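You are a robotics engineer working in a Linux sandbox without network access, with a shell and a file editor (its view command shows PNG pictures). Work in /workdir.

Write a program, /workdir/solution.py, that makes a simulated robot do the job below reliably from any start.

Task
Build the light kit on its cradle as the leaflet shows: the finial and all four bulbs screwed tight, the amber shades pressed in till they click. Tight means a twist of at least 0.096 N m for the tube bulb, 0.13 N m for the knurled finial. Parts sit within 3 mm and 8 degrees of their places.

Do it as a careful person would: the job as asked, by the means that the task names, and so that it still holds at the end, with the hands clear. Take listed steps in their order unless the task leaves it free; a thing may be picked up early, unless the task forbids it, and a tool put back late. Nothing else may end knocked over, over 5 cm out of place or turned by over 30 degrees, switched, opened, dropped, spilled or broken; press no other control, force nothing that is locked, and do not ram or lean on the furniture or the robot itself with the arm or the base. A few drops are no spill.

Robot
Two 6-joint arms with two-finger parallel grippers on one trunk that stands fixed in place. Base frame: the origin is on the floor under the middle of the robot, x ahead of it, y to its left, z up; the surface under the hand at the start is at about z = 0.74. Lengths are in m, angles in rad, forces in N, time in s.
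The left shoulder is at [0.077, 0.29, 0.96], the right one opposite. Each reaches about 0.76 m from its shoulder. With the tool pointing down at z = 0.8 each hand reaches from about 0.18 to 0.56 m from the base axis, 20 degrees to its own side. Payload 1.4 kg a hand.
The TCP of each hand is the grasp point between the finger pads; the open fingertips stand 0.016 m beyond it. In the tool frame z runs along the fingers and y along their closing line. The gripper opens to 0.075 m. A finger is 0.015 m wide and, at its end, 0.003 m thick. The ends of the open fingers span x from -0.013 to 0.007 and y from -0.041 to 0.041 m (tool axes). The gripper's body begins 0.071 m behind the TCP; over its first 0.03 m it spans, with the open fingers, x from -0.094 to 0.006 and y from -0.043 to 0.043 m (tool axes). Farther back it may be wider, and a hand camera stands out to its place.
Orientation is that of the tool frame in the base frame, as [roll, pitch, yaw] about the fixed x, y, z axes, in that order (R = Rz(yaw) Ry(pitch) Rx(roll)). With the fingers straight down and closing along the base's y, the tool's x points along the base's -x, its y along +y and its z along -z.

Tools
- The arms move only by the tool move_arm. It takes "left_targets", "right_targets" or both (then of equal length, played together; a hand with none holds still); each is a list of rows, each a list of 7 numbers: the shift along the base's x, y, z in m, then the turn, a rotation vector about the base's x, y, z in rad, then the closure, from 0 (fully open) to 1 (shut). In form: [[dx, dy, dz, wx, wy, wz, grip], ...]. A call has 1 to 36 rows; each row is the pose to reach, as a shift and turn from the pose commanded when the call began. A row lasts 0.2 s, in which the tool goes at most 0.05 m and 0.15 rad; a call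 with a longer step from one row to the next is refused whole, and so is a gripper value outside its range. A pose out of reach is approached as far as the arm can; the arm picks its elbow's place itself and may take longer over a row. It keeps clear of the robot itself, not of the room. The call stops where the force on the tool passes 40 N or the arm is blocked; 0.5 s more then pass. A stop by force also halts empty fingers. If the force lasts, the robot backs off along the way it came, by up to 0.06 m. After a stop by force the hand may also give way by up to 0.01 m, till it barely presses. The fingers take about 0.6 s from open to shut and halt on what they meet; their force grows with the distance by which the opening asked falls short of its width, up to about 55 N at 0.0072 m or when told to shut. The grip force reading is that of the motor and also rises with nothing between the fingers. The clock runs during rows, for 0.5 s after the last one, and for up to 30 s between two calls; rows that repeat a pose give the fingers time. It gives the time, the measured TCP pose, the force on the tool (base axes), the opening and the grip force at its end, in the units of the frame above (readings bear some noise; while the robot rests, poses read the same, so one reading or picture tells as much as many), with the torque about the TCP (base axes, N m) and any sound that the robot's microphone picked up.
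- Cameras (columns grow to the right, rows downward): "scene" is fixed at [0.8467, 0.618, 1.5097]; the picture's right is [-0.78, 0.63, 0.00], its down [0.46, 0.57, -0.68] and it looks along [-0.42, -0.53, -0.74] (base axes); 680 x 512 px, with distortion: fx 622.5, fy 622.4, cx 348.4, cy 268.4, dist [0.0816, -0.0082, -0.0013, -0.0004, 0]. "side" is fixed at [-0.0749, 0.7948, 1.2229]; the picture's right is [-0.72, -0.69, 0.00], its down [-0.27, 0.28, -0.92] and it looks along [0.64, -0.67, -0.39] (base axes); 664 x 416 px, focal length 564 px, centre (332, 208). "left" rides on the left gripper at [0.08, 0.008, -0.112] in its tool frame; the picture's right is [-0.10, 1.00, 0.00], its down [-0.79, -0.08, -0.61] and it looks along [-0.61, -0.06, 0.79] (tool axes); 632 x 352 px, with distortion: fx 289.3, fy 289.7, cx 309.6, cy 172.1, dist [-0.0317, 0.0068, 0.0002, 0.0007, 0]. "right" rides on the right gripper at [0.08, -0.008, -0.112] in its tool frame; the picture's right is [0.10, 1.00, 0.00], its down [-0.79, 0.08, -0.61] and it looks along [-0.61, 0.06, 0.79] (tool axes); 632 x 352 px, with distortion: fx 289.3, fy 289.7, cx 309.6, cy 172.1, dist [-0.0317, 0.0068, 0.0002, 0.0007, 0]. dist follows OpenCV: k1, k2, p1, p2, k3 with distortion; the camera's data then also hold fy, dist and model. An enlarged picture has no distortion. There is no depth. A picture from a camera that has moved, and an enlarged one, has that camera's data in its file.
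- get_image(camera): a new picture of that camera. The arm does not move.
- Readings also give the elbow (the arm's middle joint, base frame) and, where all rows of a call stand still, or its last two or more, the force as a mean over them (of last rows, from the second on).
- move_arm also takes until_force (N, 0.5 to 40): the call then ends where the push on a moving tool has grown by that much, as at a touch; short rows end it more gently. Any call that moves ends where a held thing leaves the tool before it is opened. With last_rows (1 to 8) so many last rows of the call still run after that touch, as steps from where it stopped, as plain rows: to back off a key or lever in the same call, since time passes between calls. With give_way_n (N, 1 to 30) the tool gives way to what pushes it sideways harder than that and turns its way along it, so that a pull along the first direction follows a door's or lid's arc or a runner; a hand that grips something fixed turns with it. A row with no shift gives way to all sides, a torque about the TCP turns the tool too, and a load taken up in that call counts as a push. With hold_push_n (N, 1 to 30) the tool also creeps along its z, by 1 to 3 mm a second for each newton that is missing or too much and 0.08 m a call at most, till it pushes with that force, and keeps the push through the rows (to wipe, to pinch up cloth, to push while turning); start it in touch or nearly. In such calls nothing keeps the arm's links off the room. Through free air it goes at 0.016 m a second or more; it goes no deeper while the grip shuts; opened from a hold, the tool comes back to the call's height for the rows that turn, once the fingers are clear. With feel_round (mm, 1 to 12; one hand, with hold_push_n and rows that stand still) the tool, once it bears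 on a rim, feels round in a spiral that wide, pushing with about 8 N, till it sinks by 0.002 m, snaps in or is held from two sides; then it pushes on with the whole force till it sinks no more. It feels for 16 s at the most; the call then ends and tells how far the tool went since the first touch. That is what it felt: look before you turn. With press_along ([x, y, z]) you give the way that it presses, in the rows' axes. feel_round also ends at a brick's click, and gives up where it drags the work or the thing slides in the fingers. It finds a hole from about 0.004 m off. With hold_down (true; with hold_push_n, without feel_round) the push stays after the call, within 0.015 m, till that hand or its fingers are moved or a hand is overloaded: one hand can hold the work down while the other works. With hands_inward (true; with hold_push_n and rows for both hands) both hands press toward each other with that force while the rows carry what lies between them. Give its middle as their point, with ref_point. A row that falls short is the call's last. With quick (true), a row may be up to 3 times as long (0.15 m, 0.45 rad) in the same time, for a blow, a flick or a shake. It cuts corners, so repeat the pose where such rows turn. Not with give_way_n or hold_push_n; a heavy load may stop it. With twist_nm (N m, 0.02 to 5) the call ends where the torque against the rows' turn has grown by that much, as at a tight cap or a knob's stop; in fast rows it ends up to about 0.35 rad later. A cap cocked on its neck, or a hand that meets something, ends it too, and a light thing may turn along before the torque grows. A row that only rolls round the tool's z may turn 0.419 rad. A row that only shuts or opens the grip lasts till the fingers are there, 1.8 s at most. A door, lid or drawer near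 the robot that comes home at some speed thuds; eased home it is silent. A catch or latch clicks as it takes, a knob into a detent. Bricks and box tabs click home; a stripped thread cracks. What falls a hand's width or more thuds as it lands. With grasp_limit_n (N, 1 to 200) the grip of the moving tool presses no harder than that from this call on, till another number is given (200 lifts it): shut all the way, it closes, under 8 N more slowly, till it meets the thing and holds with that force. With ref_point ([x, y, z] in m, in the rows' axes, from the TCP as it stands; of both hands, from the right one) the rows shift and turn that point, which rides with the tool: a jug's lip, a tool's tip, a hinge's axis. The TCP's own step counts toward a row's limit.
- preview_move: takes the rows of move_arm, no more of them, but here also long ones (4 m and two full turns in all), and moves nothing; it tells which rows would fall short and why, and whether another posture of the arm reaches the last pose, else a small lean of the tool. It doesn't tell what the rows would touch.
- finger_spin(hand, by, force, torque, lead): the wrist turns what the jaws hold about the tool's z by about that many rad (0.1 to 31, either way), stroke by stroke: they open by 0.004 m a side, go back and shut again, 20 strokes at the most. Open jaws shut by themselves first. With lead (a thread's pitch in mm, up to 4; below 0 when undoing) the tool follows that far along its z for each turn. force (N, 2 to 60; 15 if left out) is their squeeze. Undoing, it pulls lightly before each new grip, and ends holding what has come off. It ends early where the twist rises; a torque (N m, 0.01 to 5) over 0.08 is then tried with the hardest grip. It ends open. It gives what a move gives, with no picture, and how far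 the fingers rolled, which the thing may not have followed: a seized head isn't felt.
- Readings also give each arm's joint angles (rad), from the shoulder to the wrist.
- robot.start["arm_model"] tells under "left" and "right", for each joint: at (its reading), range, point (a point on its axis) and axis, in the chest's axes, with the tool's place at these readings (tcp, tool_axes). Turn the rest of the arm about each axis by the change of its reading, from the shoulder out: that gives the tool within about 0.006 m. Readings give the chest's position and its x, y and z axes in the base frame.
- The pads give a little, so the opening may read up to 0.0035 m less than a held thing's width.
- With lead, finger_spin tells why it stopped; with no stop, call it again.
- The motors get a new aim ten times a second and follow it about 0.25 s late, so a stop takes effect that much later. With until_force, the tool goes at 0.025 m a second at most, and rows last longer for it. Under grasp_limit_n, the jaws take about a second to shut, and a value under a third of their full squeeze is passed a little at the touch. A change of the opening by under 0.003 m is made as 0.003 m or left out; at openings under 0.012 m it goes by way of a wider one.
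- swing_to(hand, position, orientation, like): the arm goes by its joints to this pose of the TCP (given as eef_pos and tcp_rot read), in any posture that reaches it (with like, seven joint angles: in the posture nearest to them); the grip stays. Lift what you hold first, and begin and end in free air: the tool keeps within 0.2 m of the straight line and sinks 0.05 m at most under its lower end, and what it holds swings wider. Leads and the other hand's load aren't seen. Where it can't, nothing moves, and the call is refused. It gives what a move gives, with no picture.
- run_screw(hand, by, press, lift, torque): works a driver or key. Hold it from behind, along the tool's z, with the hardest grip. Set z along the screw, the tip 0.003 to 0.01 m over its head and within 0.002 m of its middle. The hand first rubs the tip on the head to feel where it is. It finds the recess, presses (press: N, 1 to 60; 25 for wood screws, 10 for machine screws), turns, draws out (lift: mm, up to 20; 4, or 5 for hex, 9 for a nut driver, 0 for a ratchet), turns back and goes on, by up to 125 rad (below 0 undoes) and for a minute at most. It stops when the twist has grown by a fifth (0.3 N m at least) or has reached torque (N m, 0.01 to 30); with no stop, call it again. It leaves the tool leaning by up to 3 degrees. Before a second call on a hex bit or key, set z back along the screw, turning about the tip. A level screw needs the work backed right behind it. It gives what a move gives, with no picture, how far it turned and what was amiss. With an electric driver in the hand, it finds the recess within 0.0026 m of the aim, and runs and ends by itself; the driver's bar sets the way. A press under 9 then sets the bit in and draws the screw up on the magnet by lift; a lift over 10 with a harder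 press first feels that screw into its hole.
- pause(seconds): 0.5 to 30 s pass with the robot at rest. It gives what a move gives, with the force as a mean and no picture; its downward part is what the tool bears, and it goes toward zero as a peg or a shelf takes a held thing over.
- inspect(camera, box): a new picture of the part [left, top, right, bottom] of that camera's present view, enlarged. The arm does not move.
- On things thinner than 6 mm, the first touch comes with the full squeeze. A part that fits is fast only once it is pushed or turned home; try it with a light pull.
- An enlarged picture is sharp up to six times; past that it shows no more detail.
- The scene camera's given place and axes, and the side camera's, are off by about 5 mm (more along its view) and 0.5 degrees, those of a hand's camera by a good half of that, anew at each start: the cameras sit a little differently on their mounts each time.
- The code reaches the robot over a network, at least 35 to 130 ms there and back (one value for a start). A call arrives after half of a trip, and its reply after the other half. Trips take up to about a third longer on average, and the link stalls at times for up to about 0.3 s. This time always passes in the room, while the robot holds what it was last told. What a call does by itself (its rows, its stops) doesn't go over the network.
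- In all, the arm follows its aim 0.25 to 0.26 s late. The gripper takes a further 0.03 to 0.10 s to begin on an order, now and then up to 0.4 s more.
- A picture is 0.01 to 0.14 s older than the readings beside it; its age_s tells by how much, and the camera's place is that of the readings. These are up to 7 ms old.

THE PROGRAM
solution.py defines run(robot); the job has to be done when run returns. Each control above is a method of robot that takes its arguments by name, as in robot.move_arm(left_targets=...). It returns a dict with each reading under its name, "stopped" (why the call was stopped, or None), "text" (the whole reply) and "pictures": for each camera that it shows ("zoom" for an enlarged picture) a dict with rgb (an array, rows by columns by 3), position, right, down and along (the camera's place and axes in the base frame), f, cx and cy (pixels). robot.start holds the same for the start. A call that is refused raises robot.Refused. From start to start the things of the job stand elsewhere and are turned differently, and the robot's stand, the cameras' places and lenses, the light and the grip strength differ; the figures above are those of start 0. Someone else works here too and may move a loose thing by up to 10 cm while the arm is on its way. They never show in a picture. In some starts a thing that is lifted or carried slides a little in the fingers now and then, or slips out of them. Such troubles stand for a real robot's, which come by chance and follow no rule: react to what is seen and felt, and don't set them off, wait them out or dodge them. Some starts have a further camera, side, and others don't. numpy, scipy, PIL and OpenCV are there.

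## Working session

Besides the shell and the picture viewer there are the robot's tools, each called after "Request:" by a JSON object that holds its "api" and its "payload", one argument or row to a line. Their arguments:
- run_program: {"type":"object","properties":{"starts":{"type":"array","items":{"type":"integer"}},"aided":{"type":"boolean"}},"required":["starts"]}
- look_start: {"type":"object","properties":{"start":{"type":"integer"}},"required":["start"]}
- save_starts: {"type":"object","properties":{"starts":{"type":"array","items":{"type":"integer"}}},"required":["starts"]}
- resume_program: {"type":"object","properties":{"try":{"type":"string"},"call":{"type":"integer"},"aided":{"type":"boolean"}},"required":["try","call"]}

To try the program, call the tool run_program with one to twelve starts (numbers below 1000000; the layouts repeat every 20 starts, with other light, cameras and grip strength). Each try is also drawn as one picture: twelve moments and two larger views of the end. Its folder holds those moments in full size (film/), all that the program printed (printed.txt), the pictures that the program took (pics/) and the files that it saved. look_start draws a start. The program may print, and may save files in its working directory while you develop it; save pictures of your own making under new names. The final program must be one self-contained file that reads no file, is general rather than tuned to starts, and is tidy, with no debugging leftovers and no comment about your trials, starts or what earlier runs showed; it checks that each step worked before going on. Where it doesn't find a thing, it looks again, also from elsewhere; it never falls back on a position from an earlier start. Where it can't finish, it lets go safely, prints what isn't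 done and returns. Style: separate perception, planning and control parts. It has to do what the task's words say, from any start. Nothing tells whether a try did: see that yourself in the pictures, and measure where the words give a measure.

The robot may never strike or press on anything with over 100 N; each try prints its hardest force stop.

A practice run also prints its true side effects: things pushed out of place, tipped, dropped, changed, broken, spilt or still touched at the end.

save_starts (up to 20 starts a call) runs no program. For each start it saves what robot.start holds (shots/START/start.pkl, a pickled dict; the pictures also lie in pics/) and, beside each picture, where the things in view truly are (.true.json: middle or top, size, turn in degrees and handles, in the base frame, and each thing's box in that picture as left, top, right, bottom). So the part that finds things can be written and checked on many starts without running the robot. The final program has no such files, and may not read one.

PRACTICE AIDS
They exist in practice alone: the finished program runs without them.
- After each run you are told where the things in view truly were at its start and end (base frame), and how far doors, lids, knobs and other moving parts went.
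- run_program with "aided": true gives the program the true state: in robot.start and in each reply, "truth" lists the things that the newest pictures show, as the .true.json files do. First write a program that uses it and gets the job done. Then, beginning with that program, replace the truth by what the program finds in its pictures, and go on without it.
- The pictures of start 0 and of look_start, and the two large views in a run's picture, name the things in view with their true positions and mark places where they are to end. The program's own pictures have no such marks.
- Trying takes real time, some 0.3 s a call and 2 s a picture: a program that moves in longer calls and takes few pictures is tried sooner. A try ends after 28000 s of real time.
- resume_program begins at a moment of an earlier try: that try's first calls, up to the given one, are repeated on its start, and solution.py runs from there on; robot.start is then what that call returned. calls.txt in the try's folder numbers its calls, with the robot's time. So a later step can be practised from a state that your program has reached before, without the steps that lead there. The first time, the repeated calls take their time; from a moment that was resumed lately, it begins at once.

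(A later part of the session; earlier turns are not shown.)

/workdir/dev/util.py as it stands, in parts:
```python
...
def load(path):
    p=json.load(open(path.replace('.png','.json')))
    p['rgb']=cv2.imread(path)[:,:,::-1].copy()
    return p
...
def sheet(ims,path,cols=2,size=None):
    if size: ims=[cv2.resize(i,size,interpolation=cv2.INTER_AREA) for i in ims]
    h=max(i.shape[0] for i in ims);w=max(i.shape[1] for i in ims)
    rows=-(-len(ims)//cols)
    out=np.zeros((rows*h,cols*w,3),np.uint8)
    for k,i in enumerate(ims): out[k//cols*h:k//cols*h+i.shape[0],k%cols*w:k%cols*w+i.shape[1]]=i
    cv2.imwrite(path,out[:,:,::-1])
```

```bash
cd /workdir && cat dev/s1_base.py dev/s2_models.py
```

```text
"""Builds the four-lamp light kit on its cradle.

Order of the leaflet: centre cap, neck, finial, shade cups, sleeves, bulbs, shades.

The file has these parts: geometry, models of the things, perception, planning,
control, and the job itself. Lengths are in m and angles in rad, unless a name
or a docstring says mm or degrees. A pose is a 4 x 4 matrix.
"""
import itertools
from dataclasses import dataclass

import cv2
import numpy as np
from scipy.spatial import ConvexHull
from scipy.spatial.transform import Rotation

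# ============================================================================
# Geometry
# ============================================================================

MM = 0.001
DEG = np.pi / 180
UP = np.array([0.0, 0.0, 1.0])


def norm(v):
    return np.linalg.norm(v, axis=-1)


def unit(v):
    return v / np.maximum(norm(v), 1e-12)[..., None]


def turn(rotvec):
    return Rotation.from_rotvec(rotvec).as_matrix()


def rotvec(R):
    return Rotation.from_matrix(R).as_rotvec()


def pose(R=np.eye(3), p=(0, 0, 0)):
    T = np.eye(4)
    T[:3, :3], T[:3, 3] = R, p
    return T


def inv(T):
    return pose(T[:3, :3].T, -T[:3, :3].T @ T[:3, 3])


def carry(T, points):
    return np.asarray(points) @ T[:3, :3].T + T[:3, 3]


def shifted(T, by):
    return pose(T[:3, :3], T[:3, 3] + by)


def moved(T, twist):
    """T shifted by twist[:3] and turned about its own origin by twist[3:]."""
    return pose(turn(twist[3:]) @ T[:3, :3], T[:3, 3] + twist[:3])


def gap(A, B):
    """The twist that takes pose A to pose B."""
    return np.r_[B[:3, 3] - A[:3, 3], rotvec(B[:3, :3] @ A[:3, :3].T)]


def turned_about(T, point, by):
    R = turn(by)
    return pose(R @ T[:3, :3], point + R @ (T[:3, 3] - point))


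def between(a, b):
    """The shortest rotation vector that takes direction a to direction b."""
    axis = np.cross(a, b)
    return unit(axis) * np.arctan2(norm(axis), a @ b)


def cross_matrix(v):
    return np.array([[0, -v[2], v[1]], [v[2], 0, -v[0]], [-v[1], v[0], 0]])


def nearest_rotation(M):
    u, _, vt = np.linalg.svd(M)
    return u @ vt


def hand_axes(yaw, lean):
    """Tool axes with a level closing line; the fingers lean from straight down toward yaw."""
    return turn(UP * yaw) @ turn([0, -lean, 0]) @ np.diag([-1.0, 1.0, -1.0])


# ============================================================================
# Models of the things
# ============================================================================

COLOURS = {name: np.array(rgb, float) for name, rgb in dict(
    cream=(235, 230, 185), white=(240, 240, 228), black=(50, 50, 45), brass=(225, 175, 65),
    wood=(165, 115, 60), amber=(200, 125, 40), board=(62, 86, 115), table=(235, 208, 145),
    hole=(70, 65, 45), grey=(170, 165, 145), rim=(330, 260, 90)).items()}


class Shape:
    """A solid of revolution about z.

    Each row is (radius, height, colour) in mm; the rows go from below up the
    outside, and a row's colour holds until the next row.
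    """

    def __init__(self, *rows, clear=False):
        self.clear = clear
        self.paint = np.array([COLOURS[row[2]] for row in rows[:-1]])
        self.set_profile(np.array([row[:2] for row in rows], float) * MM)

    def set_profile(self, profile):
        self.r, self.z = profile.T
        step = np.diff(profile, axis=0)
        self.normal = unit(step[:, ::-1] * (1, -1))
        self.rise = np.where(np.abs(step[:, 1]) < 1e-5, 1e-5, step[:, 1])
        self.slope = step[:, 0] / self.rise
        self.radius, self.height = self.r.max(), self.z.max()
        before, after = np.roll(self.normal, 1, axis=0), self.normal
        self.crease = ((before * after).sum(1) < np.cos(36 * DEG)) | \
                      (np.roll(self.paint, 1, axis=0) != self.paint).any(1)

    def contour(self, eye, spacing):
        """Points and tangents of the outline and the creases, as seen from the point eye."""
        far, bearing = np.hypot(*eye[:2]), np.arctan2(eye[1], eye[0])
        out = []
        for i, (nr, nz) in enumerate(self.normal):
            r, z = self.r[i], self.z[i]
            if r > MM:
                count = max(10, int(2 * np.pi * r / spacing))
                a = np.arange(count) * 2 * np.pi / count
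                seen = [n[0] * (far * np.cos(a) - r) + n[1] * (eye[2] - z) > 0 for n in self.normal[[i - 1, i]]]
                a = a[seen[0] | seen[1] if self.crease[i] else seen[0] ^ seen[1]] + bearing
                c, s = np.cos(a), np.sin(a)
                out.append(np.c_[r * c, r * s, z + 0 * a, -s, c, 0 * a, i + 0 * a])
            grazing = (r - nz * (eye[2] - z) / nr) / far if nr > 0.05 else 2
            if abs(grazing) < 1:
                dr, dz = self.r[i + 1] - r, self.z[i + 1] - z
                count = max(1, round(np.hypot(dr, dz) / spacing))
                f = (np.arange(count) + 0.5) / count
                for a in bearing + np.arccos(grazing) * np.array([-1, 1]):
                    way = np.array([dr * np.cos(a), dr * np.sin(a), dz])
                    points = (r * np.cos(a), r * np.sin(a), z) + f[:, None] * way
                    out.append(np.c_[points, np.tile(unit(way), (count, 1)), i + f])
        out = np.vstack(out)
        self.last = out[:, 6]  # DEV
        return out[:, :3], out[:, 3:6]

    def crossings(self, eye, rays):
        """Distance at which each ray enters through each band of the profile (inf: it doesn't)."""
        r_eye = self.r[:-1] + self.slope * (eye[2] - self.z[:-1])
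        widen = rays[:, 2:] * self.slope
        a = (rays[:, :2] ** 2).sum(1)[:, None] - widen ** 2
        b = (rays[:, :2] @ eye[:2])[:, None] - r_eye * widen
        disc = b * b - a * (eye[:2] @ eye[:2] - r_eye ** 2)
        t = (-b - np.sign(self.rise) * np.sqrt(np.abs(disc))) / a
        share = (eye[2] + t * rays[:, 2:] - self.z[:-1]) / self.rise
        return np.where((disc > 0) & (share >= 0) & (share <= 1) & (t > 0), t, np.inf)


def arc(r, z, radius_r, radius_z, first, last, count, colour):
    """Rows of a Shape along part of an ellipse (mm, degrees)."""
    return [(r + radius_r * np.cos(a), z + radius_z * np.sin(a), colour)
            for a in np.linspace(first, last, count) * DEG]


SHAPES = dict(
    cap=Shape((4.5, 0, "cream"), (28, 0, "grey"), (28, 8, "cream"), (23, 12.3, "cream"), (12, 13.8, "cream"),
              (4.5, 14, "hole"), (4.5, 0, None)),
    neck=Shape((4.5, 0, "black"), (9, 0, "black"), (9, 22, "black"), (4.5, 22, "black"), (4.5, 0, None)),
    finial=Shape((0, 0, "brass"), (9.2, 0, "brass"), (11, 2.5, "brass"), (11, 14, "brass"), (9.5, 17, "brass"),
                 (5, 20, "brass"), (6.2, 24, "brass"), (3.9, 29.1, "brass"), (0, 30.9, None)),
    cup=Shape((10.9, 0, "brass"), (29, 0, "brass"), (29, 12.8, "brass"), (27.6, 12.8, "brass"), (27.6, 2, "brass"),
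              (10.9, 2, "brass"), (10.9, 0, None)),
    sleeve=Shape((10.7, 0, "white"), (13, 0, "white"), (13, 34, "white"), (10.7, 34, "grey"), (10.7, 0, None)),
    bulb=Shape((0, 0, "grey"), (7, 0, "grey"), (7, 14, "white"), (9.6, 18.5, "white"), (14.5, 25.5, "white"),
               (16, 31.4, "white"), (16, 62.2, "white"), (14.5, 69.2, "white"), (9.2, 74.6, "white"),
               (5, 76.2, "white"), (0, 76.4, None)),
    shade=Shape((24.2, 0, "amber"), (25.3, 0, "amber"), (25.3, 11.5, "amber"), (29.4, 21.5, "amber"),
                (29.4, 100, "rim"), (26.5, 100, "amber"), (26.5, 21.5, "amber"), (24.2, 11.5, "amber"),
                (24.2, 0, None), clear=True),
    holder=Shape((7.7, 0, "wood"), (14, 0, "wood"), (14, 18, "wood"), (7.7, 18, "wood"), (7.7, 0, None)),
    body=Shape((0, 0, "cream"), (57, 0, "cream"), (57, 3.8, "cream"), (56, 5, "cream"), (56, 32, "cream"),
               (53, 42, "cream"), (47.7, 46.5, "cream"), (42, 49.8, "cream"), (25, 51.5, "cream"), (0, 52, None)),
    stud=Shape((0, 52, "brass"), (3.9, 52, "brass"), (3.9, 91.8, "brass"), (1.7, 93.5, "brass"), (0, 93.5, None)),
    socket=Shape((0, 0, "wood"), (12, 0, "wood"), (12, 42, "cream"), (21, 42, "grey"), (21, 46, "cream"),
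                 (10, 46, "black"), (10, 81.6, "black"), (8.9, 83.8, "black"), (7.8, 83.8, "brass"),
                 (7.8, 65.5, "brass"), (0, 65.5, None)),
)

# The kit's own frame lies on the board under the stud; x points away from the board's lettering.
SOCKET_SPOTS = 0.105 * np.sqrt(0.5) * np.array([[1, -1, 0], [1, 1, 0], [-1, -1, 0], [-1, 1, 0]])
BOARD = np.array([[-0.195, -0.359], [0.124, -0.359], [0.124, 0.359], [-0.195, 0.359]])

# A finger, in tool axes, with y counted outward from its gripping face.
FINGER_BLOCKS = [np.array(block) * MM for block in (
    [(x, y, z) for x, z, thick in ((7, 16, 3), (-9, 16, 3), (7, -16, 9), (-36, -16, 9)) for y in (0, thick)],
    [(x, y, z) for x, z, thick in ((7, -16, 9), (-36, -16, 9), (7, -52, 25), (-70, -52, 25),
                                   (7, -70, 26), (-94, -70, 26)) for y in (0, thick)])]
PALM_BLOCK = np.array(list(itertools.product((-94, 7), (-50, 50), (-101, -63)))) * MM
# Its straight edges that the hand camera sees: two ends, and a point on the finger's side of the edge.
FINGER_EDGES = np.array([[(5.6, 3.67, 10.2), (5.7, 7.82, -12.5), (0, 2, -10)],
                         [(5.9, 10.8, -19.6), (5.7, 23.5, -49.5), (0, 5, -30)],
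                         [(-7.8, -0.28, 12.7), (-41.4, 1.31, -24.2), (0, 4, -20)],
                         [(6.51, 0.87, 13.7), (6.65, 2.43, 14.34), (0, 2, 0)]]) * MM


def on_finger(points, side, opening):
    return points * (1, side, 1) + (0, side * opening / 2, 0)
```

```bash
cd /workdir && cat dev/s3_vision.py
```

```text
# ============================================================================
# Perception: pictures and outlines
# ============================================================================


class View:
    """One picture with its lens; `pose` is that of the camera (x right, y down, z along)."""

    def __init__(self, picture):
        self.rgb = np.asarray(picture["rgb"], np.float32)
        self.smooth = cv2.GaussianBlur(self.rgb, (0, 0), 0.8)
        self.size = np.array(self.rgb.shape[1::-1])
        self.f = np.array([picture["f"], picture.get("fy") or picture["f"]])
        self.centre = np.array([picture["cx"], picture["cy"]]) - PIXEL_ORIGIN
        dist = picture.get("dist")
        self.dist = np.zeros(5) if dist is None else np.asarray(dist, float)
        axes = np.array([picture["right"], picture["down"], picture["along"]], float).T
        self.pose = pose(nearest_rotation(axes), picture["position"])

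    @property
    def eye(self):
        return self.pose[:3, 3]

    def local(self, points):
        return (points - self.eye) @ self.pose[:3, :3]

    def project(self, points):
        """Pixels of points; what lies behind or far beside the camera falls far outside."""
        p = self.local(np.asarray(points))
        x, y = np.clip(p[..., 0] / np.maximum(p[..., 2], 1e-6), -2, 2), np.clip(p[..., 1] / np.maximum(p[..., 2], 1e-6), -2, 2)
        k1, k2, p1, p2, k3 = self.dist
        r2 = x * x + y * y
        scale = 1 + r2 * (k1 + r2 * (k2 + r2 * k3))
        return np.stack([x * scale + 2 * p1 * x * y + p2 * (r2 + 2 * x * x),
                         y * scale + 2 * p2 * x * y + p1 * (r2 + 2 * y * y)], -1) * self.f + self.centre

    def rays(self, pixels):
        flat = ((np.asarray(pixels, float) - self.centre) / self.f).reshape(-1, 1, 2)
        if self.dist.any():
            flat = cv2.undistortPoints(flat, np.eye(3), self.dist)
        return unit(np.c_[flat[:, 0], np.ones(len(flat))]) @ self.pose[:3, :3].T

    def inside(self, pixels, margin=3):
        return ((pixels > margin) & (pixels < self.size - 1 - margin)).all(-1)

    def colours(self, pixels):
        """Interpolated colours at an array of pixels (rows x columns x 2)."""
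        return cv2.remap(self.smooth, pixels.astype(np.float32), None, cv2.INTER_LINEAR,
                         borderMode=cv2.BORDER_REPLICATE)

    def pull(self, points, normals):
        """How many pixels each point goes along its picture normal per metre along the base's axes."""
        base = self.project(points)
        return np.stack([((self.project(points + 1e-5 * axis) - base) * normals).sum(1) / 1e-5
                         for axis in np.eye(3)], 1)


PIXEL_ORIGIN = 0.5


class Solid:
    """A shape at a pose."""

    def __init__(self, kind, at):
        self.kind, self.shape, self.pose = kind, SHAPES[kind], at

    @property
    def foot(self):
        return self.pose[:3, 3]

    @property
    def axis(self):
        return self.pose[:3, 2]

    @property
    def middle(self):
        return self.foot + self.axis * self.shape.height / 2

    @property
    def bound(self):
        return np.hypot(self.shape.radius, self.shape.height / 2)

    def contour(self, view, spacing):
        """Outline points and tangents, about `spacing` pixels apart."""
        step = spacing * norm(self.middle - view.eye) / view.f[0]
        points, tangents = self.shape.contour(carry(inv(self.pose), view.eye), step)
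        return carry(self.pose, points), tangents @ self.pose[:3, :3].T

    def trace(self, eye, rays):
        """Where rays enter the solid: their indices, distances (per band) and the colours met first."""
        to_middle = self.middle - eye
        near = np.flatnonzero(to_middle @ to_middle - np.maximum(rays @ to_middle, 0) ** 2 < self.bound ** 2)
        start, ways = carry(inv(self.pose), eye), rays[near] @ self.pose[:3, :3]
        t = self.shape.crossings(start, ways)
        hit = np.isfinite(t).any(1)
        near, ways, t = near[hit], ways[hit], t[hit]
        band = t.argmin(1)
        outward = unit((start + ways * t.min(1)[:, None]) * (1, 1, 0))
        normal = self.shape.normal[band]
        facing_up = normal[:, 0] * (outward @ self.pose[2, :3]) + normal[:, 1] * self.pose[2, 2]
        return near, t, self.shape.paint[band] * (0.62 + 0.38 * facing_up)[:, None]


class Board:
    """The blue board that carries the cradle; its pose is that of the kit."""

    def __init__(self, at):
        self.kind, self.pose = "board", at

    def contour(self, view, spacing):
        points, tangents = [], []
        for a, b in zip(BOARD, np.roll(BOARD, -1, axis=0)):
            share = np.linspace(0.02, 0.98, int(norm(b - a) / 0.012))[:, None]
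            points.append(np.c_[a + share * (b - a), 0 * share])
            tangents.append(np.tile(np.r_[unit(b - a), 0], (len(share), 1)))
        return carry(self.pose, np.vstack(points)), np.vstack(tangents) @ self.pose[:3, :3].T

    def covers(self, points, margin=0.0):
        local = carry(inv(self.pose), points)[..., :2]
        return ((local > BOARD.min(0) - margin) & (local < BOARD.max(0) + margin)).all(-1)


def paint_rays(eye, rays, solids, board):
    """Distance to the first opaque solid, the colour to expect and whether that colour is known."""
    t = (board.pose[2, 3] - eye[2]) / np.minimum(rays[:, 2], -1e-6)
    ground = eye + rays * t[:, None]
    colour = np.where(board.covers(ground)[:, None], COLOURS["board"], COLOURS["table"])
    known, depth = board.covers(ground, 0.02), np.full(len(rays), np.inf)
    for solid in sorted(solids, key=lambda s: s.shape.clear):
        index, t, paint = solid.trace(eye, rays)
        if solid.shape.clear:
            kept = 0.5 ** (t < depth[index, None]).sum(1)[:, None]
            colour[index] = colour[index] * kept + (paint + COLOURS["amber"]) / 2 * (1 - kept)
        else:
            front = t.min(1, initial=np.inf) < depth[index]
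            index = index[front]
            depth[index], colour[index], known[index] = t[front].min(1, initial=np.inf), paint[front], True
    return depth, colour, known


def hand_cover(tool, opening, margin=1.5 * MM):
    """A function that tells which points a hand at pose `tool` hides from a view."""
    blocks = [PALM_BLOCK] + [on_finger(b, side, opening) for b in FINGER_BLOCKS for side in (-1, 1)]
    faces = [ConvexHull(block).equations for block in blocks]

    def hidden(view, points):
        eye, points = carry(inv(tool), view.eye), carry(inv(tool), points)
        covered = np.zeros(len(points), bool)
        for face in faces:
            outside, rate = face[:, :3] @ eye + face[:, 3] - margin, (points - eye) @ face[:, :3].T
            t = -outside / np.where(rate == 0, 1e-12, rate)
            covered |= np.where(rate < 0, t, 0).max(1) < np.where(rate >= 0, t, 1).min(1).clip(max=1)
        return covered

    return hidden


@dataclass
class Outline:
    """Visible edge points of some bodies in one view."""
    owner: np.ndarray       # index of the body
    points: np.ndarray
    pixels: np.ndarray
    normals: np.ndarray     # in the picture
    step: np.ndarray        # expected change of colour along the normal
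    known: np.ndarray       # whether that change can be foreseen

    def __getitem__(self, keep):
        return Outline(*(value[keep] for value in vars(self).values()))

    def __len__(self):
        return len(self.owner)


def predict_outline(view, bodies, solids, board, hidden=None, spacing=6.0):
    """The edges of `bodies` that neither `solids` nor the function `hidden` cover up."""
    owner, points, tangents = [np.zeros(0, int)], [np.zeros((0, 3))], [np.zeros((0, 3))]
    tags = [np.zeros(0)]  # DEV
    for index, body in enumerate(bodies):
        if isinstance(body, Solid):
            reach = 1.5 * body.bound * view.f[0] / max(view.local(body.middle)[2], 0.01)
            if not view.inside(view.project(body.middle), -reach):
                continue
        p, t = body.contour(view, spacing)
        owner.append(np.full(len(p), index))
        points.append(p)
        tangents.append(t)
        tags.append(body.shape.last if isinstance(body, Solid) else np.zeros(len(p)))  # DEV
    owner, points, tangents = np.concatenate(owner), np.vstack(points), np.vstack(tangents)
    pixels = view.project(points)
    along = (view.project(points + 1e-4 * tangents) - pixels) * norm(points - view.eye)[:, None] / (1e-4 * view.f[0])
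    keep = view.inside(pixels) & (norm(along) > 0.15)
    if hidden is not None:
        keep[keep] = ~hidden(view, points[keep])
    owner, points, pixels, normals = owner[keep], points[keep], pixels[keep], unit(along[keep])[:, ::-1] * (1, -1)
    if not len(owner):
        return Outline(owner, points, pixels, normals, points, owner > 0)
    rays = view.rays(np.vstack([pixels, pixels - 1.5 * normals, pixels + 1.5 * normals]))
    depth, colour, known = (x.reshape(3, len(owner), *x.shape[1:]) for x in paint_rays(view.eye, rays, solids, board))
    outline = Outline(owner, points, pixels, normals, colour[2] - colour[1], known[1] & known[2])
    good = (depth[0] > norm(points - view.eye) - 2 * MM) & (norm(outline.step) > 35)
    predict_outline.tags = np.concatenate(tags)[keep][good]  # DEV
    return outline[good]


def edge_strength(view, outline, reach):
    """How like the expected edge the picture is at whole-pixel offsets -reach..reach along the normals."""
    offsets = np.arange(-reach - 1, reach + 2)
    line = outline.pixels[:, None] + offsets[:, None] * outline.normals[:, None]
    side = 1.5 * (outline.normals[:, ::-1] * (-1, 1))[:, None]
    colours = (view.colours(line - side) + view.colours(line) + view.colours(line + side)) / 3
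    change = (colours[:, 2:] - colours[:, :-2]) / 2
    signed = (change * unit(outline.step)[:, None]).sum(2)
    return np.where(outline.known[:, None], signed - 0.5 * np.sqrt(np.maximum(norm(change) ** 2 - signed ** 2, 0)),
                    0.7 * norm(change))


def find_edges(view, outline, reach):
    """Offset along the normal to the best edge within reach, and a weight from 0 (none) to 1."""
    strength = edge_strength(view, outline, reach + 1)
    before, here, after = strength[:, :-2], strength[:, 1:-1], strength[:, 2:]
    offsets = np.arange(-reach, reach + 1)
    merit = np.where((here >= before) & (here > after), np.sqrt(np.maximum(here, 0)), 0) * np.exp(-(offsets / reach) ** 2)
    best = np.arange(len(outline)), merit.argmax(1)
    a, b, c = before[best], here[best], after[best]
    offset = offsets[best[1]] + np.clip(0.5 * (a - c) / np.minimum(a - 2 * b + c, -1e-6), -0.5, 0.5)
    return offset, np.clip((b - 2.5) / 6, 0, 1) * (merit[best] > 0)


def best_shift(view, outline, reach):
    """The shift in the picture, up to reach pixels, that lays the outline best on edges."""
    gx, gy = (cv2.Sobel(view.smooth, cv2.CV_32F, *d, scale=1 / 8) for d in ((1, 0), (0, 1)))
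    stride = max(1, reach // 25)
    pad = ((reach, reach), (reach, reach), (0, 0))
    gx, gy = (np.pad(cv2.blur(g, (stride + 1, stride + 1)) * (stride + 1) ** 0.5, pad) for g in (gx, gy))
    total = 0
    for k in np.linspace(0, len(outline) - 1, min(len(outline), 500)).astype(int):
        u, v = np.round(outline.pixels[k]).astype(int)
        window = np.s_[v:v + 2 * reach + 1:stride, u:u + 2 * reach + 1:stride]
        change = gx[window] * outline.normals[k, 0] + gy[window] * outline.normals[k, 1]
        total = total + np.clip(change @ unit(outline.step[k]) if outline.known[k] else 0.5 * norm(change), -6, 12)
    return np.array(np.unravel_index(total.argmax(), total.shape))[::-1] * stride - reach
```

```bash
cd /workdir && cat dev/build.py dev/util.py dev/kin.py dev/geo.py dev/pnp.py dev/err.py dev/fing0.py dev/fing.py; cat solution.py
```

```text
import glob,sys,re,os
os.chdir(os.path.dirname(os.path.abspath(__file__)))
def build(extra=None,final=False,out='../solution.py'):
    src=''.join(open(f).read() for f in sorted(glob.glob('s[0-9]_*.py')))
    if final: src=''.join(l for l in src.splitlines(True) if not l.rstrip().endswith('# DEV'))
    for e in extra or []: src+='\n\n'+open(e).read()
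    open(out,'w').write(src.rstrip()+'\n')
if __name__=='__main__':
    a=sys.argv[1:]
    build(out='lib.py')
    if a==['final']: build(final=True)
    elif a: build([x for x in a if x!='dev'])
import numpy as np, cv2, json, glob, pickle
from scipy.spatial.transform import Rotation as Rot
np.set_printoptions(precision=4,suppress=True,linewidth=160)
def load(path):
    p=json.load(open(path.replace('.png','.json')))
    p['rgb']=cv2.imread(path)[:,:,::-1].copy()
    return p
def RC(p):
    R=np.array([p['right'],p['down'],p['along']],float).T
    u,s,vt=np.linalg.svd(R)
    return u@vt,np.array(p['position'],float)
def K(p): return np.array([[p['f'],0,p['cx']],[0,p.get('fy',p['f']),p['cy']],[0,0,1.]])
def D(p): return np.array(p.get('dist',[0]*5),float)
def proj(p,X):
    R,C=RC(p); X=(np.atleast_2d(X)-C)@R
    return cv2.projectPoints(X.reshape(-1,1,3),np.zeros(3),np.zeros(3),K(p),D(p))[0].reshape(-1,2)
def ray(p,uv):
    R,C=RC(p); n=cv2.undistortPoints(np.array(uv,float).reshape(-1,1,2),K(p),D(p)).reshape(-1,2)
    d=np.c_[n,np.ones(len(n))]@R.T
    return C,d/np.linalg.norm(d,axis=1)[:,None]
def onz(p,uv,z):
    C,d=ray(p,uv); return C+d*((z-C[2])/d[:,2])[:,None]
def tri(obs):
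    A=np.zeros((3,3));b=np.zeros(3)
    for p,uv in obs:
        C,d=ray(p,uv); M=np.eye(3)-np.outer(d[0],d[0]); A+=M;b+=M@C
    return np.linalg.solve(A,b)
def sheet(ims,path,cols=2,size=None):
    if size: ims=[cv2.resize(i,size,interpolation=cv2.INTER_AREA) for i in ims]
    h=max(i.shape[0] for i in ims);w=max(i.shape[1] for i in ims)
    rows=-(-len(ims)//cols)
    out=np.zeros((rows*h,cols*w,3),np.uint8)
    for k,i in enumerate(ims): out[k//cols*h:k//cols*h+i.shape[0],k%cols*w:k%cols*w+i.shape[1]]=i
    cv2.imwrite(path,out[:,:,::-1])
import numpy as np
from scipy.spatial.transform import Rotation
UP=np.array([0,0,1.])
def unit(v): return v/np.linalg.norm(v,axis=-1,keepdims=True)
def turn(w): return Rotation.from_rotvec(w).as_matrix()
def pose(R=np.eye(3),p=(0,0,0)):
    T=np.eye(4); T[:3,:3]=R; T[:3,3]=p; return T
def ori(psi,th): return Rotation.from_euler('ZY',[np.radians(psi),-np.radians(th)]).as_matrix()@np.diag([-1.,1,-1])
class Kin:
    def __init__(s,model,chest):
        use=[0,1,3,4,5,6]
        s.at=np.array(model['at'])[use]; s.range=np.array(model['range'])[use]
        s.point=np.array(model['point'])[use]+chest; s.axis=unit(np.array(model['axis'])[use])
        u,_,vt=np.linalg.svd(np.array(model['tool_axes']))
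        s.home=pose((u@vt).T,np.array(model['tcp'])+chest)
    def fk(s,q):
        T=np.eye(4); pts=[];axs=[]
        for p,a,d in zip(s.point,s.axis,q-s.at):
            pts.append(T[:3,:3]@p+T[:3,3]); axs.append(T[:3,:3]@a)
            R=turn(a*d); T=T@pose(R,p-R@p)
        return T@s.home,np.array(pts),np.array(axs)
    def ik(s,T,q=None):
        q=s.at.copy() if q is None else q.copy()
        for _ in range(40):
            F,P,A=s.fk(q)
            e=np.r_[T[:3,3]-F[:3,3],0.3*Rotation.from_matrix(T[:3,:3]@F[:3,:3].T).as_rotvec()]
            if np.linalg.norm(e)<1e-5: break
            J=np.vstack([np.cross(A,F[:3,3]-P).T,0.3*A.T])
            d=np.linalg.solve(J.T@J+1e-5*np.eye(6),J.T@e)
            q+=d*min(1,0.4/np.abs(d).max())
            q[2]=max(q[2],0.26)
        return q,np.linalg.norm(e)
# geometry calibration from the fixed cameras' enlarged pictures
import sys; sys.path.insert(0,'/workdir/dev')
from util import load,sheet,glob,pickle
from lib import *
np.set_printoptions(precision=2,suppress=True,linewidth=170)
Z=0.749
def world(c=(0.523,0.16),yaw=0,L=0.105):
    S=[]
    add=lambda k,x,y,z=Z: S.append(Solid(k,pose(p=(x,y,z))))
    add('body',*c); add('stud',*c)
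    for k in range(4):
        a=np.pi/4+k*np.pi/2+yaw; add('socket',c[0]+L*np.cos(a),c[1]+L*np.sin(a))
    add('cap',.383,.16); add('neck',.383,.228); add('finial',.383,.092)
    for x in (.503,.593):
        for y in (-.11,-.02): add('cup',x,y)
    for y in (.296,.354,.412,.47): add('sleeve',.413,y)
    for y in (.035,-.028,-.091,-.154): add('bulb',.413,y,Z+.003); add('holder',.413,y)
    for x in (.498,.593):
        for y in (.335,.43): add('shade',x,y)
    return S,Board(pose(p=(*c,Z)))
def draw(v,o,scale=1,off=None,w=None):
    im=cv2.resize(v.rgb.astype(np.uint8),None,fx=scale,fy=scale,interpolation=cv2.INTER_CUBIC)
    for k,p in enumerate(o.pixels):
        q=(p+0.5)*scale-0.5
        col=(255,0,0) if w is None or w[k]>0.3 else (255,0,255)
        cv2.circle(im,tuple(np.round(q*16).astype(int)),14,col,-1,cv2.LINE_AA,4)
    return im
if __name__=='__main__':
    S,B=world()
    ims=[]
    for s,k in [(13,17),(13,24),(13,25),(3,4),(3,11),(3,15)]:
        v=View(load(f'/workdir/runs/004_start{s}/pics/{k:03d}_zoom.png'))
        o=predict_outline(v,S+[B],S,B)
        sh=best_shift(v,o,75); v.centre+=sh; print(sh,len(o))
        ims.append(draw(v,predict_outline(v,S+[B],S,B)))
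    sheet(ims,'/workdir/tmp/a.png',3)
from fing0 import *
import time
S,B=world(); nom,mounts=pickle.load(open('/workdir/tmp/mounts.pkl','rb'))
def fit(views,M,w,reaches):
    T0=views[0].pose.copy(); x=np.zeros(6)
    for reach in reaches:
        H=np.diag(np.array([.01]*3+[.05]*3)**-2.); g=-H@x; st=[]
        for v in views:
            v.pose=moved(T0,x); z=v.f[0]/289
            if z>1.2 and reach>5: continue
            o=predict_outline(v,S+[B],S,B,hand_cover(v.pose@inv(M),w),spacing=5 if z<1.2 else 7)
            if not len(o): continue
            r=int(reach*z); off,wt=find_edges(v,o,r); wt=wt/(1+(off/(r/4))**2)*(0.3 if z<1.2 else 0.5)
            G=v.pull(o.points,o.normals); J=-np.c_[G,np.cross(o.points-v.eye,G)]
            H+=J.T@(J*wt[:,None]); g+=J.T@(wt*off); st.append((len(o),((abs(off)<1)&(wt>0.05)).mean(),np.sqrt((wt*off**2).sum()/wt.sum())))
        x=gap(T0,moved(moved(T0,x),np.linalg.solve(H,g)))
    for v in views: v.pose=moved(T0,x)
    return np.linalg.inv(H),st
out=[]; ims=[]
for s in (0,1,4):
    L=pickle.load(open(f'/workdir/runs/005_start{s}/log.pkl','rb'))
    for i,l in enumerate(L):
        if l['tag']!='full': continue
        h=l['hand']; M=mounts[s,h]; v=View(l['pic']); z=View(L[i+1]['pic']); Tr=v.pose.copy(); t=time.time()
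        best=None
        for roll in (0,-3,3):
            v.pose=moved(Tr,np.r_[0,0,0,Tr[:3,2]*roll*DEG])
            o=predict_outline(v,S+[B],S,B,hand_cover(v.pose@inv(M),0.075)); sh=best_shift(v,o,40); m=o.pixels.mean(0); a,b=v.rays([m,m+sh])
            v.pose=moved(v.pose,np.r_[0,0,0,between(b,a)])
            C,st=fit([v,z],M,0.075,[14,12,10,8,6,5,4,3,3,2])
            if best is None or st[0][1]>best[1][0][1]: best=(C,st,v.pose.copy())
            if st[0][1]>0.65: break
        C,st,v.pose=best; z.pose=v.pose
        e=gap(Tr@inv(nom[h]),v.pose@inv(M))
        if s==0 or st[0][1]<0.6: print(s,h[0],i,e[:3]*1000,e[3:]/DEG,'sd',np.sqrt(np.diag(C))[:3].max().round(5)*1000,np.array(st).ravel(),'%.1fs'%(time.time()-t))
        out.append(dict(s=s,h=h,Tr=Tr,T=v.pose.copy(),C=C,read=l['read'],q=st[0][1]))
        if s==0 and i in (2,12): ims+=[draw(u,predict_outline(u,S+[B],S,B,hand_cover(v.pose@inv(M),0.075))) for u in (v,z)]
pickle.dump(out,open('/workdir/tmp/pnp.pkl','wb')); sheet(ims,'/workdir/tmp/a.png',2)
from fing0 import *
from kin import Kin
D=pickle.load(open('/workdir/tmp/pnp.pkl','rb')); nom,mounts=pickle.load(open('/workdir/tmp/mounts.pkl','rb'))
def feats(k,r,h,model):
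    q=np.array(r[h+'_joint angles'])[[0,1,3,4,5,6]]; F,P,A=k.fk(q); p=F[:3,3]
    J=np.vstack([np.cross(A,p-P).T,A.T])
    cols=[];sig=[]
    if 'off' in model: cols+=[J]; sig+=[0.02]*6
    if 'tool' in model: cols+=[np.kron(np.eye(2),F[:3,:3])]; sig+=[0.003]*3+[0.05]*3
    if 'grav' in model:
        ms=[(1,(P[1]+P[2])/2,1.5),(2,(P[2]+P[3])/2,1.0),(3,P[4],0.4),(5,p-0.11*F[:3,2]-0.044*F[:3,0],0.8)]
        tau=np.array([sum(m*9.8*np.cross(c-P[j],-UP)@A[j] for i,c,m in ms if i>=j) for j in range(6)])
        cols+=[(J*tau)[:,1:5]]; sig+=[0.003,0.003,0.02,0.02]
    if 'gain' in model: cols+=[J*(q-k.at)]; sig+=[0.01]*6
    if 'base' in model:
        cols+=[np.block([[np.eye(3),-cross_matrix(p-P[0])],[np.zeros((3,3)),np.eye(3)]])]; sig+=[0.003]*3+[0.01]*3
    if 'back' in model:
        pq=PREV.get(h,k.at); sg=np.clip((q-pq)/0.01,-1,1); PREV[h]=q; cols+=[J*sg]; sig+=[0.005]*6
    if 'gsign' in model: cols+=[(J*np.tanh(tau/0.05))[:,3:]]; sig+=[0.005]*3
    if 'sin' in model: cols+=[J*np.sin(q),J*np.cos(q)]; sig+=[0.01]*12
    return np.hstack(cols),np.array(sig)
b=['off','tool','grav']
for model in (b+['back'],b+['back','gsign'],b+['back','gain'],b+['back','base'],b+['back','sin'],b+['back','gain','base','gsign']):
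  print(model)
  for s in (0,1,4):
    st=pickle.load(open(f'/workdir/shots/{s}/start.pkl','rb'))
    for h in ('left','right'):
        k=Kin(st['arm_model'][h],np.array([0,0,.96])); M=mounts[s,h]; rows=[]; PREV={}
        for d in D:
            if d['s']==s and d['h']==h:
                Tt=d['T']@inv(M); e=gap(d['Tr']@inv(nom[h]),Tt); Ad=np.eye(6); Ad[:3,3:]=-cross_matrix(Tt[:3,3]-d['T'][:3,3])
                W=np.linalg.inv(Ad@d['C']@Ad.T+np.diag(np.array([2e-4]*3+[1e-3]*3)**2)); X,sig=feats(k,d['read'],h,model); rows.append((X,e,W))
        x=np.linalg.solve(sum(X.T@W@X for X,e,W in rows)+np.diag(sig**-2.),sum(X.T@W@e for X,e,W in rows))
        R=np.array([e-X@x for X,e,W in rows])
        if h=='left': print(' ',s,h[0],'rms mm',np.sqrt((R[:,:3]**2).mean(0))*1000,'deg',np.sqrt((R[:,3:]**2).mean(0))/DEG, (x[12:]*1000).round(1) if len(model)<6 else '')
from geo import *
def toolpose(r,h): return pose(Rotation.from_euler('xyz',r[h+'_tcp_rot']).as_matrix(),r[h+'_eef_pos'])
if __name__=='__main__':
  for h in ('left','right'):
    M=[]
    for s in range(20):
        d=pickle.load(open(f'/workdir/shots/{s}/start.pkl','rb')); v=View(d['pictures'][h]); T=inv(toolpose(d,h))@v.pose
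        M.append(np.r_[T[:3,3]*1000,rotvec(T[:3,:3])*100,v.f,v.centre,v.size])
    print(h,np.mean(M,0),np.std(M,0))
  L=pickle.load(open('/workdir/runs/005_start1/log.pkl','rb'))
  ims=[]
  for l in [l for l in L if l['tag']=='fingerfull'][4::3]:
    h=l['hand']; v=View(l['pic']); v.pose=inv(toolpose(l['read'],h))@v.pose; w=l['read'][h+'_grip_width']
    m=(v.smooth.max(2)<85).astype(np.uint8)
    n,lab=cv2.connectedComponents(m); m=(lab==lab[340,320]).astype(np.uint8)
    c=max(cv2.findContours(m,cv2.RETR_EXTERNAL,cv2.CHAIN_APPROX_NONE)[0],key=len); c=cv2.approxPolyDP(c,1.2,True)[:,0]
    print(w)
    for u in c:
        if u[1]>345: continue
        r=v.rays([u])[0]; X=v.eye+r*(0.006-v.eye[0])/r[0]; Y=v.eye+r*(np.sign(X[1])*w/2-v.eye[1])/r[1]
        print(u,'on x=6:',X*1000,' on inner:',Y*1000)
    ims.append(v.rgb.astype(np.uint8))
  sheet(ims,'/workdir/tmp/a.png',2)
from fing0 import *
from scipy.optimize import least_squares
# segments: (x,t,z) pairs, and which side is outside
V=np.array([[6.7,2.4,10],[6.8,6.2,-12.8],[7.4,8.5,-20.6],[8.3,20.4,-50.8],[-7.7,-0.4,12.6],[-40.8,0.9,-24.7], [6.5,0.3,13.3],[6.5,1.1,13.3]],float)*MM
INSIDE=np.array([[0,2,-10],[0,5,-30],[0,4,-20],[0,2,0]])*MM
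CNT=[12,14,16,3]
groups=[]
nom={}
for h in ('left','right'):
    M=[]
    for s in (0,1,4):
        for l in pickle.load(open(f'/workdir/runs/005_start{s}/log.pkl','rb')):
            if l['hand']==h and l['tag']=='finger' and l['read'][h+'_grip_width']<0.06:
                T=inv(toolpose(l['read'],h))@View(l['pic']).pose; M.append(np.r_[T[:3,3],rotvec(T[:3,:3])])
    m=np.median(M,0); nom[h]=pose(turn(m[3:]),m[:3]); print(h,m*1000,np.std(M,0)*1000)
for s in (0,1,4):
    L=pickle.load(open(f'/workdir/runs/005_start{s}/log.pkl','rb'))
    for h in ('left','right'):
        g=[]
        for l in L:
            if l['hand']==h and l['tag'].startswith('finger') and l['read'][h+'_grip_width']>0.005:
                v=View(l['pic']); v.pose=inv(toolpose(l['read'],h))@v.pose; g.append((v,l['read'][h+'_grip_width']))
        mean=nom[h]
        for v,_ in g: v.pose=mean
        groups.append((s,h,mean,g))
for s in range(20):
    if s in (0,1,4): continue
    d=pickle.load(open(f'/workdir/shots/{s}/start.pkl','rb'))
    for h in ('left','right'):
        v=View(d['pictures'][h]); v.pose=nom[h]; groups.append((s,h,nom[h],[(v,d[h+'_grip_width'])]))
def samples(V,w):
    P=[];T=[];I=[];K=[]
    for sg in (-1,1):
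        f=lambda p: p*(1,sg,1)+(0,sg*w/2,0)
        for k in range(4):
            if k==2 and w<0.04: continue
            a,b=f(V[2*k]),f(V[2*k+1]); u=np.linspace(0,1,CNT[k])[:,None]
            P.append(a+u*(b-a)); T.append(np.tile(unit(b-a),(CNT[k],1))); I.append(np.tile(f(INSIDE[k]),(CNT[k],1))); K.append(np.c_[2*k+0*u,u,sg+0*u])
    return np.vstack(P),np.vstack(T),np.vstack(I),np.vstack(K)
def outl(v,V,w):
    P,T,I,K=samples(V,w); u=v.project(P); n=unit(v.project(P+1e-4*T)-u)[:,::-1]*(1,-1)
    n*=np.sign(((u-v.project(I))*n).sum(1))[:,None]
    o=Outline(np.zeros(len(P),int),P,u,n,np.full((len(P),3),60.),np.ones(len(P),bool)); k=v.inside(u)
    return o[k],K[k]
X=np.zeros((len(groups),6)); V0=V.copy()
for it,reach in enumerate([12,12,8,8,6,5,4,3,3,3]):
    n=24+X.size; H=np.zeros((n,n)); g=np.zeros(n); rr=[]
    for gi,(s,h,m,vs) in enumerate(groups):
        for v,w in vs:
            v.pose=moved(m,X[gi]); o,K=outl(v,V,w); rch=int(reach*(2 if v.f[0]>400 else 1))
            off,wt=find_edges(v,o,rch); wt=wt/(1+(off/(rch/4))**2)*4
            if v.f[0]<400: wt=wt*(K[:,0]!=6)*0.3
            G=v.pull(o.points,o.normals); J=np.zeros((len(o),n))
            J[:,24+6*gi:30+6*gi]=-np.c_[G,np.cross(o.points-v.eye,G)]
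            Gs=G*np.c_[K[:,2]*0+1,K[:,2],K[:,2]*0+1]
            for j in range(len(o)):
                k=int(K[j,0]); J[j,3*k:3*k+3]=Gs[j]*(1-K[j,1]); J[j,3*k+3:3*k+6]=Gs[j]*K[j,1]
            H+=J.T@(J*wt[:,None]); g+=J.T@(wt*off); rr.append((v.f[0]>400,np.sqrt((wt*off**2).sum()/wt.sum())))
    sig=np.r_[np.full(24,2e-3 if it>1 else 1e-5),np.tile([2.5e-3]*3+[0.005]*3,len(groups))]
    H+=np.diag(sig**-2); g-=np.r_[(V-V0).ravel(),X.ravel()]/sig**2
    d=np.linalg.solve(H,g); V+=d[:24].reshape(-1,3); X+=d[24:].reshape(-1,6)
rr=np.array(rr); print('rms zoom',rr[rr[:,0]>0,1].mean(),'full',rr[rr[:,0]==0,1].mean())
print(V*1000)
for gi in range(6): print(groups[gi][:2],X[gi,:3]*1000,X[gi,3:]/DEG)
print('std',X[:,:3].std(0)*1000,X[:,3:].std(0)/DEG, 'mean',X[0::2].mean(0)*1000,X[1::2].mean(0)*1000)
ims=[draw(v,outl(v,V,w)[0]) for v,w in (groups[0][3][0],groups[0][3][1],groups[3][3][4],groups[12][3][0])]
sheet(ims,'/workdir/tmp/a.png',2)
pickle.dump((nom,{g[:2]:moved(g[2],x) for g,x in zip(groups,X)}),open('/workdir/tmp/mounts.pkl','wb'))
import numpy as np, pickle, time
from scipy.spatial.transform import Rotation as Rot
R0=np.diag([-1.,1,-1])
def ori(psi,th): return Rot.from_euler('ZY',[np.radians(psi),-np.radians(th)]).as_matrix()@R0
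LOG=[]
def proj(p,X):
    R=np.array([p['right'],p['down'],p['along']]); x=R@(np.array(X)-p['position'])
    return np.array([p['cx']+p['f']*x[0]/x[2],p['cy']+p['f']*x[1]/x[2]])
def run(robot):
    st=dict(robot.start)
    def pose(r,h): return np.array(r[h+'_eef_pos']),Rot.from_euler('xyz',r[h+'_tcp_rot']).as_matrix()
    cmd={h:pose(st,h) for h in ('left','right')}
    last=[st]
    def move(h,p,R,g=0,hold=2,**kw):
        cp,cR=cmd[h]
        d=np.array(p)-cp; w=Rot.from_matrix(R@cR.T).as_rotvec()
        n=int(max(1,np.ceil(np.linalg.norm(d)/0.03),np.ceil(np.linalg.norm(w)/0.1)))
        rows=[list(d*k/n)+list(w*k/n)+[g] for k in range(1,n+1)]
        rows+=[rows[-1]]*hold
        r=robot.move_arm(**{h+'_targets':rows},**kw)
        cmd[h]=np.array(p,float),R
        last[0]=r
        if r['stopped']: print(r['stopped'])
    def shot(h,tag,box=None,cam=None):
        cam=cam or h
        r=robot.inspect(camera=cam,box=[int(b) for b in box]) if box is not None else robot.get_image(camera=cam)
        LOG.append(dict(hand=h,cam=cam,tag=tag,pic=list(r['pictures'].values())[0],read={k:v for k,v in last[0].items() if k!='pictures'},cmd=cmd[h]))
    def fingers(h):
        for g in (0,0.35,0.7,1):
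            move(h,*cmd[h],g=g,hold=4)
            shot(h,'finger',[190,100,430,234]); shot(h,'fingerfull')
        move(h,*cmd[h],g=0,hold=4)
    move('right',[0.28,-0.40,1.0],ori(0,0))
    move('left',[0.33,0.25,1.0],ori(0,0))
    for p,psi,th in [((.33,.18,1.0),-20,-20),((.36,.16,.95),0,-10),((.42,.16,.92),-20,0),((.42,.3,.93),-50,10),((.48,.16,.9),-15,15),((.52,.16,.9),-20,30),((.59,.09,.9),-22,35),((.59,.09,.89),-50,35),((.58,.09,.89),10,35),((.58,.23,.9),-8,25),((.58,.23,.9),-45,30),((.44,.23,.89),-10,20),((.44,.23,.89),40,10),((.44,.09,.89),-30,10),((.44,.09,.89),30,10),((.44,.15,.9),-90,0),((.38,.2,.88),-15,0),((.41,.38,.9),10,0),((.5,.38,.92),10,30),((.42,.16,.92),-20,0)]:
        move('left',p,ori(psi,th)); shot('left','full'); shot('left','zoom',[150,20,470,198])
    move('left',[.45,.62,.9],ori(30,10)); fingers('left')
    move('left',[.45,.2,.93],ori(0,30))
    for cam in ('scene','side'):
        p=st['pictures'][cam]; u=proj(p,[.40,.2,.99]); shot('left','hand',[max(0,u[0]-110),max(0,u[1]-80),u[0]+110,u[1]+80],cam)
    move('left',[0.28,0.45,1.0],ori(0,0))
    for p,psi,th in [((.33,-.1,1.0),30,-20),((.4,-.08,.92),30,0),((.47,-.08,.88),25,10),((.56,-.08,.88),25,30),((.5,.0,.9),35,25),((.44,.08,.9),45,25),((.44,.08,.9),10,25),((.4,-.08,.92),30,0)]:
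        move('right',p,ori(psi,th)); shot('right','full'); shot('right','zoom',[150,20,470,198])
    move('right',[.42,-.3,.9],ori(0,0)); fingers('right')
    pickle.dump(LOG,open('log.pkl','wb'))
```

View /workdir/start0/pics/000_scene.png

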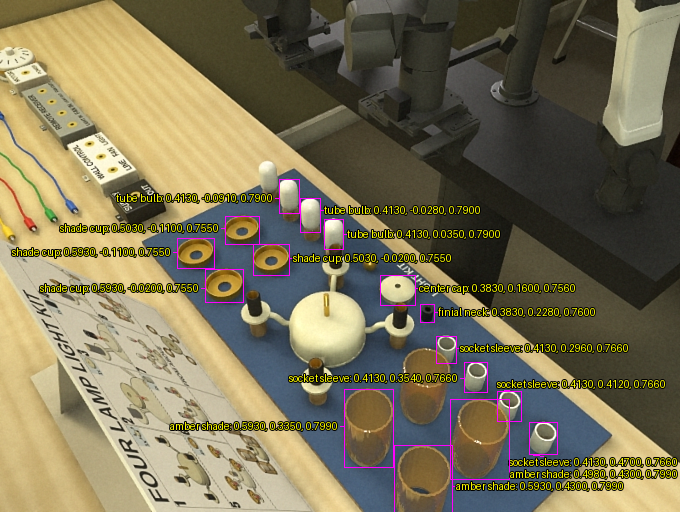

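View /workdir/start0/pics/000_left.png

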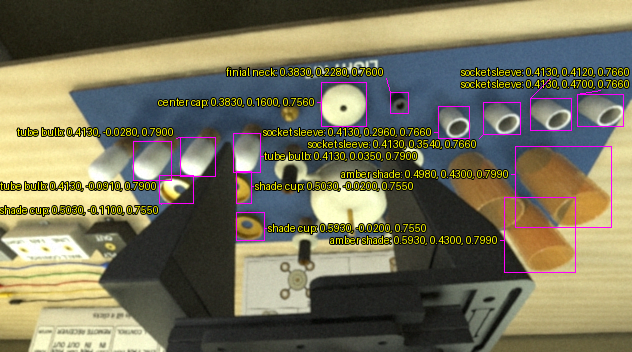

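```bash
cd /workdir && python3 -c "
import pickle,numpy as np
np.set_printoptions(precision=4,suppress=True,linewidth=160)
for s in (0,7):
  d=pickle.load(open(f'shots/{s}/start.pkl','rb'))
  print(d.keys() if s==0 else '', d['chest position'],d['chest axes'])
  for h in ('left','right')[:2-s//7]:
    for k,v in d['arm_model'][h].items(): print(h,k,np.array(v).T)
"; ls runs/005_start0 runs/005_start0/film | head -30; head -5 runs/005_start0/calls.txt | cut -c1-300
```

```text
dict_keys(['stopped', 'text', 'time', 'left_eef_pos', 'left_tcp_rot', 'left_contact_force', 'left_ft_torque', 'left_grip_width', 'left_gripper_force', 'left_joint angles', 'left_elbow', 'right_eef_pos', 'right_tcp_rot', 'right_contact_force', 'right_ft_torque', 'right_grip_width', 'right_gripper_force', 'right_joint angles', 'right_elbow', 'chest position', 'chest axes', 'pictures', 'arm_model']) [-0.0001, -0.0002, 0.96] [[1.0, 0.0004, 0.0], [-0.0004, 1.0, 0.0], [0.0, 0.0, 1.0]]
left at [0.5198 0.2325 0.     1.5341 1.3738 1.5663 0.5163]
left range [[-2.5831 -1.5359  0.      0.0349 -1.5359  0.0349 -2.0595]
 [ 3.0194  2.0595  0.      3.0543  1.5359  3.1067  2.0595]]
left point [[ 0.06    0.0773  0.0773  0.1301  0.3488  0.3832  0.3489]
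 [ 0.3     0.29    0.29    0.2598  0.1347  0.115   0.1345]
 [-0.0409  0.      0.      0.2569  0.2681  0.1942  0.1588]]
left axis [[ 0.      0.4967  0.      0.4967  0.4967  0.8679  0.0011]
 [ 0.      0.8679  0.      0.8679  0.8679 -0.4967  0.0045]
 [-1.      0.      0.      0.      0.      0.0013  1.    ]]
left slides [False False False False False False False]
left tcp [0.3047 0.1341 0.0279]
left tool_axes [[-1.      0.0036 -0.0011]
 [ 0.0036  1.     -0.0045]
 [ 0.0011 -0.0045 -1.    ]]
right at [0.5306 0.2522 0.     1.5099 1.3788 1.5654 0.5246]
right range [[-2.5831 -1.5359  0.      0.0349 -1.5359  0.0349 -2.0595]
 [ 3.0194  2.0595  0.      3.0543  1.5359  3.1067  2.0595]]
right point [[ 0.06    0.0772  0.0772  0.1341  0.3514  0.3855  0.3513]
 [-0.3    -0.2899 -0.2899 -0.2565 -0.129  -0.109  -0.1288]
 [-0.0409  0.      0.      0.2556  0.268   0.194   0.1587]]
right axis [[ 0.     -0.5061  0.     -0.5061 -0.5061 -0.8625 -0.0022]
 [ 0.      0.8625  0.      0.8625  0.8625 -0.5061  0.005 ]
 [ 1.      0.      0.      0.      0.     -0.0007 -1.    ]]
right slides [False False False False False False False]
right tcp [ 0.3071 -0.1284  0.0277]
right tool_axes [[-1.     -0.0059 -0.0022]
 [-0.0059  1.      0.005 ]
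 [ 0.0021  0.005  -1.    ]]
 [0.0, -0.0001, 0.9599] [[1.0, 0.0, 0.0], [0.0, 1.0, 0.0], [0.0, 0.0, 1.0]]
left at [0.4677 0.1635 0.     1.4626 1.5132 1.5673 0.4681]
left range [[-2.5831 -1.5359  0.      0.0349 -1.5359  0.0349 -2.0595]
 [ 3.0194  2.0595  0.      3.0543  1.5359  3.1067  2.0595]]
left point [[ 0.06    0.0778  0.0778  0.1162  0.3375  0.3729  0.3377]
 [ 0.3     0.291   0.291   0.2716  0.1598  0.1419  0.1596]
 [-0.0409  0.      0.      0.2605  0.3068  0.2329  0.1975]]
left axis [[ 0.      0.4509  0.      0.4509  0.4509  0.8926 -0.0006]
 [ 0.      0.8926  0.      0.8926  0.8926 -0.4509  0.0042]
 [-1.      0.      0.      0.      0.      0.0024  1.    ]]
left slides [False False False False False False False]
left tcp [0.2938 0.159  0.0665]
left tool_axes [[-1.     -0.0003  0.0006]
 [-0.0003  1.     -0.0042]
 [-0.0006 -0.0042 -1.    ]]
runs/005_start0:
calls.txt
film
film.png
log.pkl
pics
printed.txt
solution.py

runs/005_start0/film:
00_0s.png
01_12s.png
02_19s.png
03_32s.png
04_47s.png
05_54s.png
06_65s.png
07_71s.png
08_83s.png
09_95s.png
10_100s.png
11_111s.png
1 3.0 s move_arm
2 4.8 s move_arm
3 5.8 s move_arm
4 5.9 s get_image
5 6.0 s inspect
```

```bash
cd /workdir && ls runs/005_start0/pics | grep -v json | sed -n 48,54p; python3 - <<'E'
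import pickle,sys
sys.path.insert(0,'dev')
from util import *
ims=[]
for s in (0,1,4):
    L=pickle.load(open(f'runs/005_start{s}/log.pkl','rb'))
    ims+=[l['pic']['rgb'] for l in L if l['tag']=='hand']
print(L[0]['read']['text'])
sheet(ims[:4],'tmp/a.png',2,(560,408))
E
```

```text
079_left.png
081_zoom.png
082_left.png
085_zoom.png
086_left.png
090_zoom.png
091_zoom.png
time: 6.3
left_eef_pos: [0.3299, 0.2263, 0.9983]
left_tcp_rot: [3.131, -0.117, 3.029]
left_contact_force: [-1.9, 0.3, -0.2]
left_ft_torque: [-0.02, 0.02, -0.03]
left_grip_width: 0.075
left_gripper_force: 0.2
left_joint angles: [0.243, 0.305, 0.0, 1.424, 1.527, 1.566, 0.131]
left_elbow: [0.157, 0.276, 1.2119]
left hand out of reach, approached as far as the arm can: row 2 (row 2: joint 4 at its end (1 is at the shoulder); short by 0.004 m and 0.035 rad)
right_eef_pos: [0.2784, -0.3979, 0.9998]
right_tcp_rot: [-3.138, -0.005, -3.14]
right_contact_force: [-0.3, 0.8, 0.4]
right_ft_torque: [0.01, 0.03, -0.03]
right_grip_width: 0.075
right_gripper_force: 0.1
right_joint angles: [-0.354, 0.035, 0.0, 1.712, 1.398, 1.576, -0.356]
right_elbow: [0.0869, -0.31, 1.224]
left joints allow a turn about the tool's z of: [2.269, -1.92]
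chest position: [0.0002, -0.0001, 0.96]
chest axes: [[1.0, 0.0, 0.0], [0.0, 1.0, 0.0], [0.0, 0.0, 1.0]]
```

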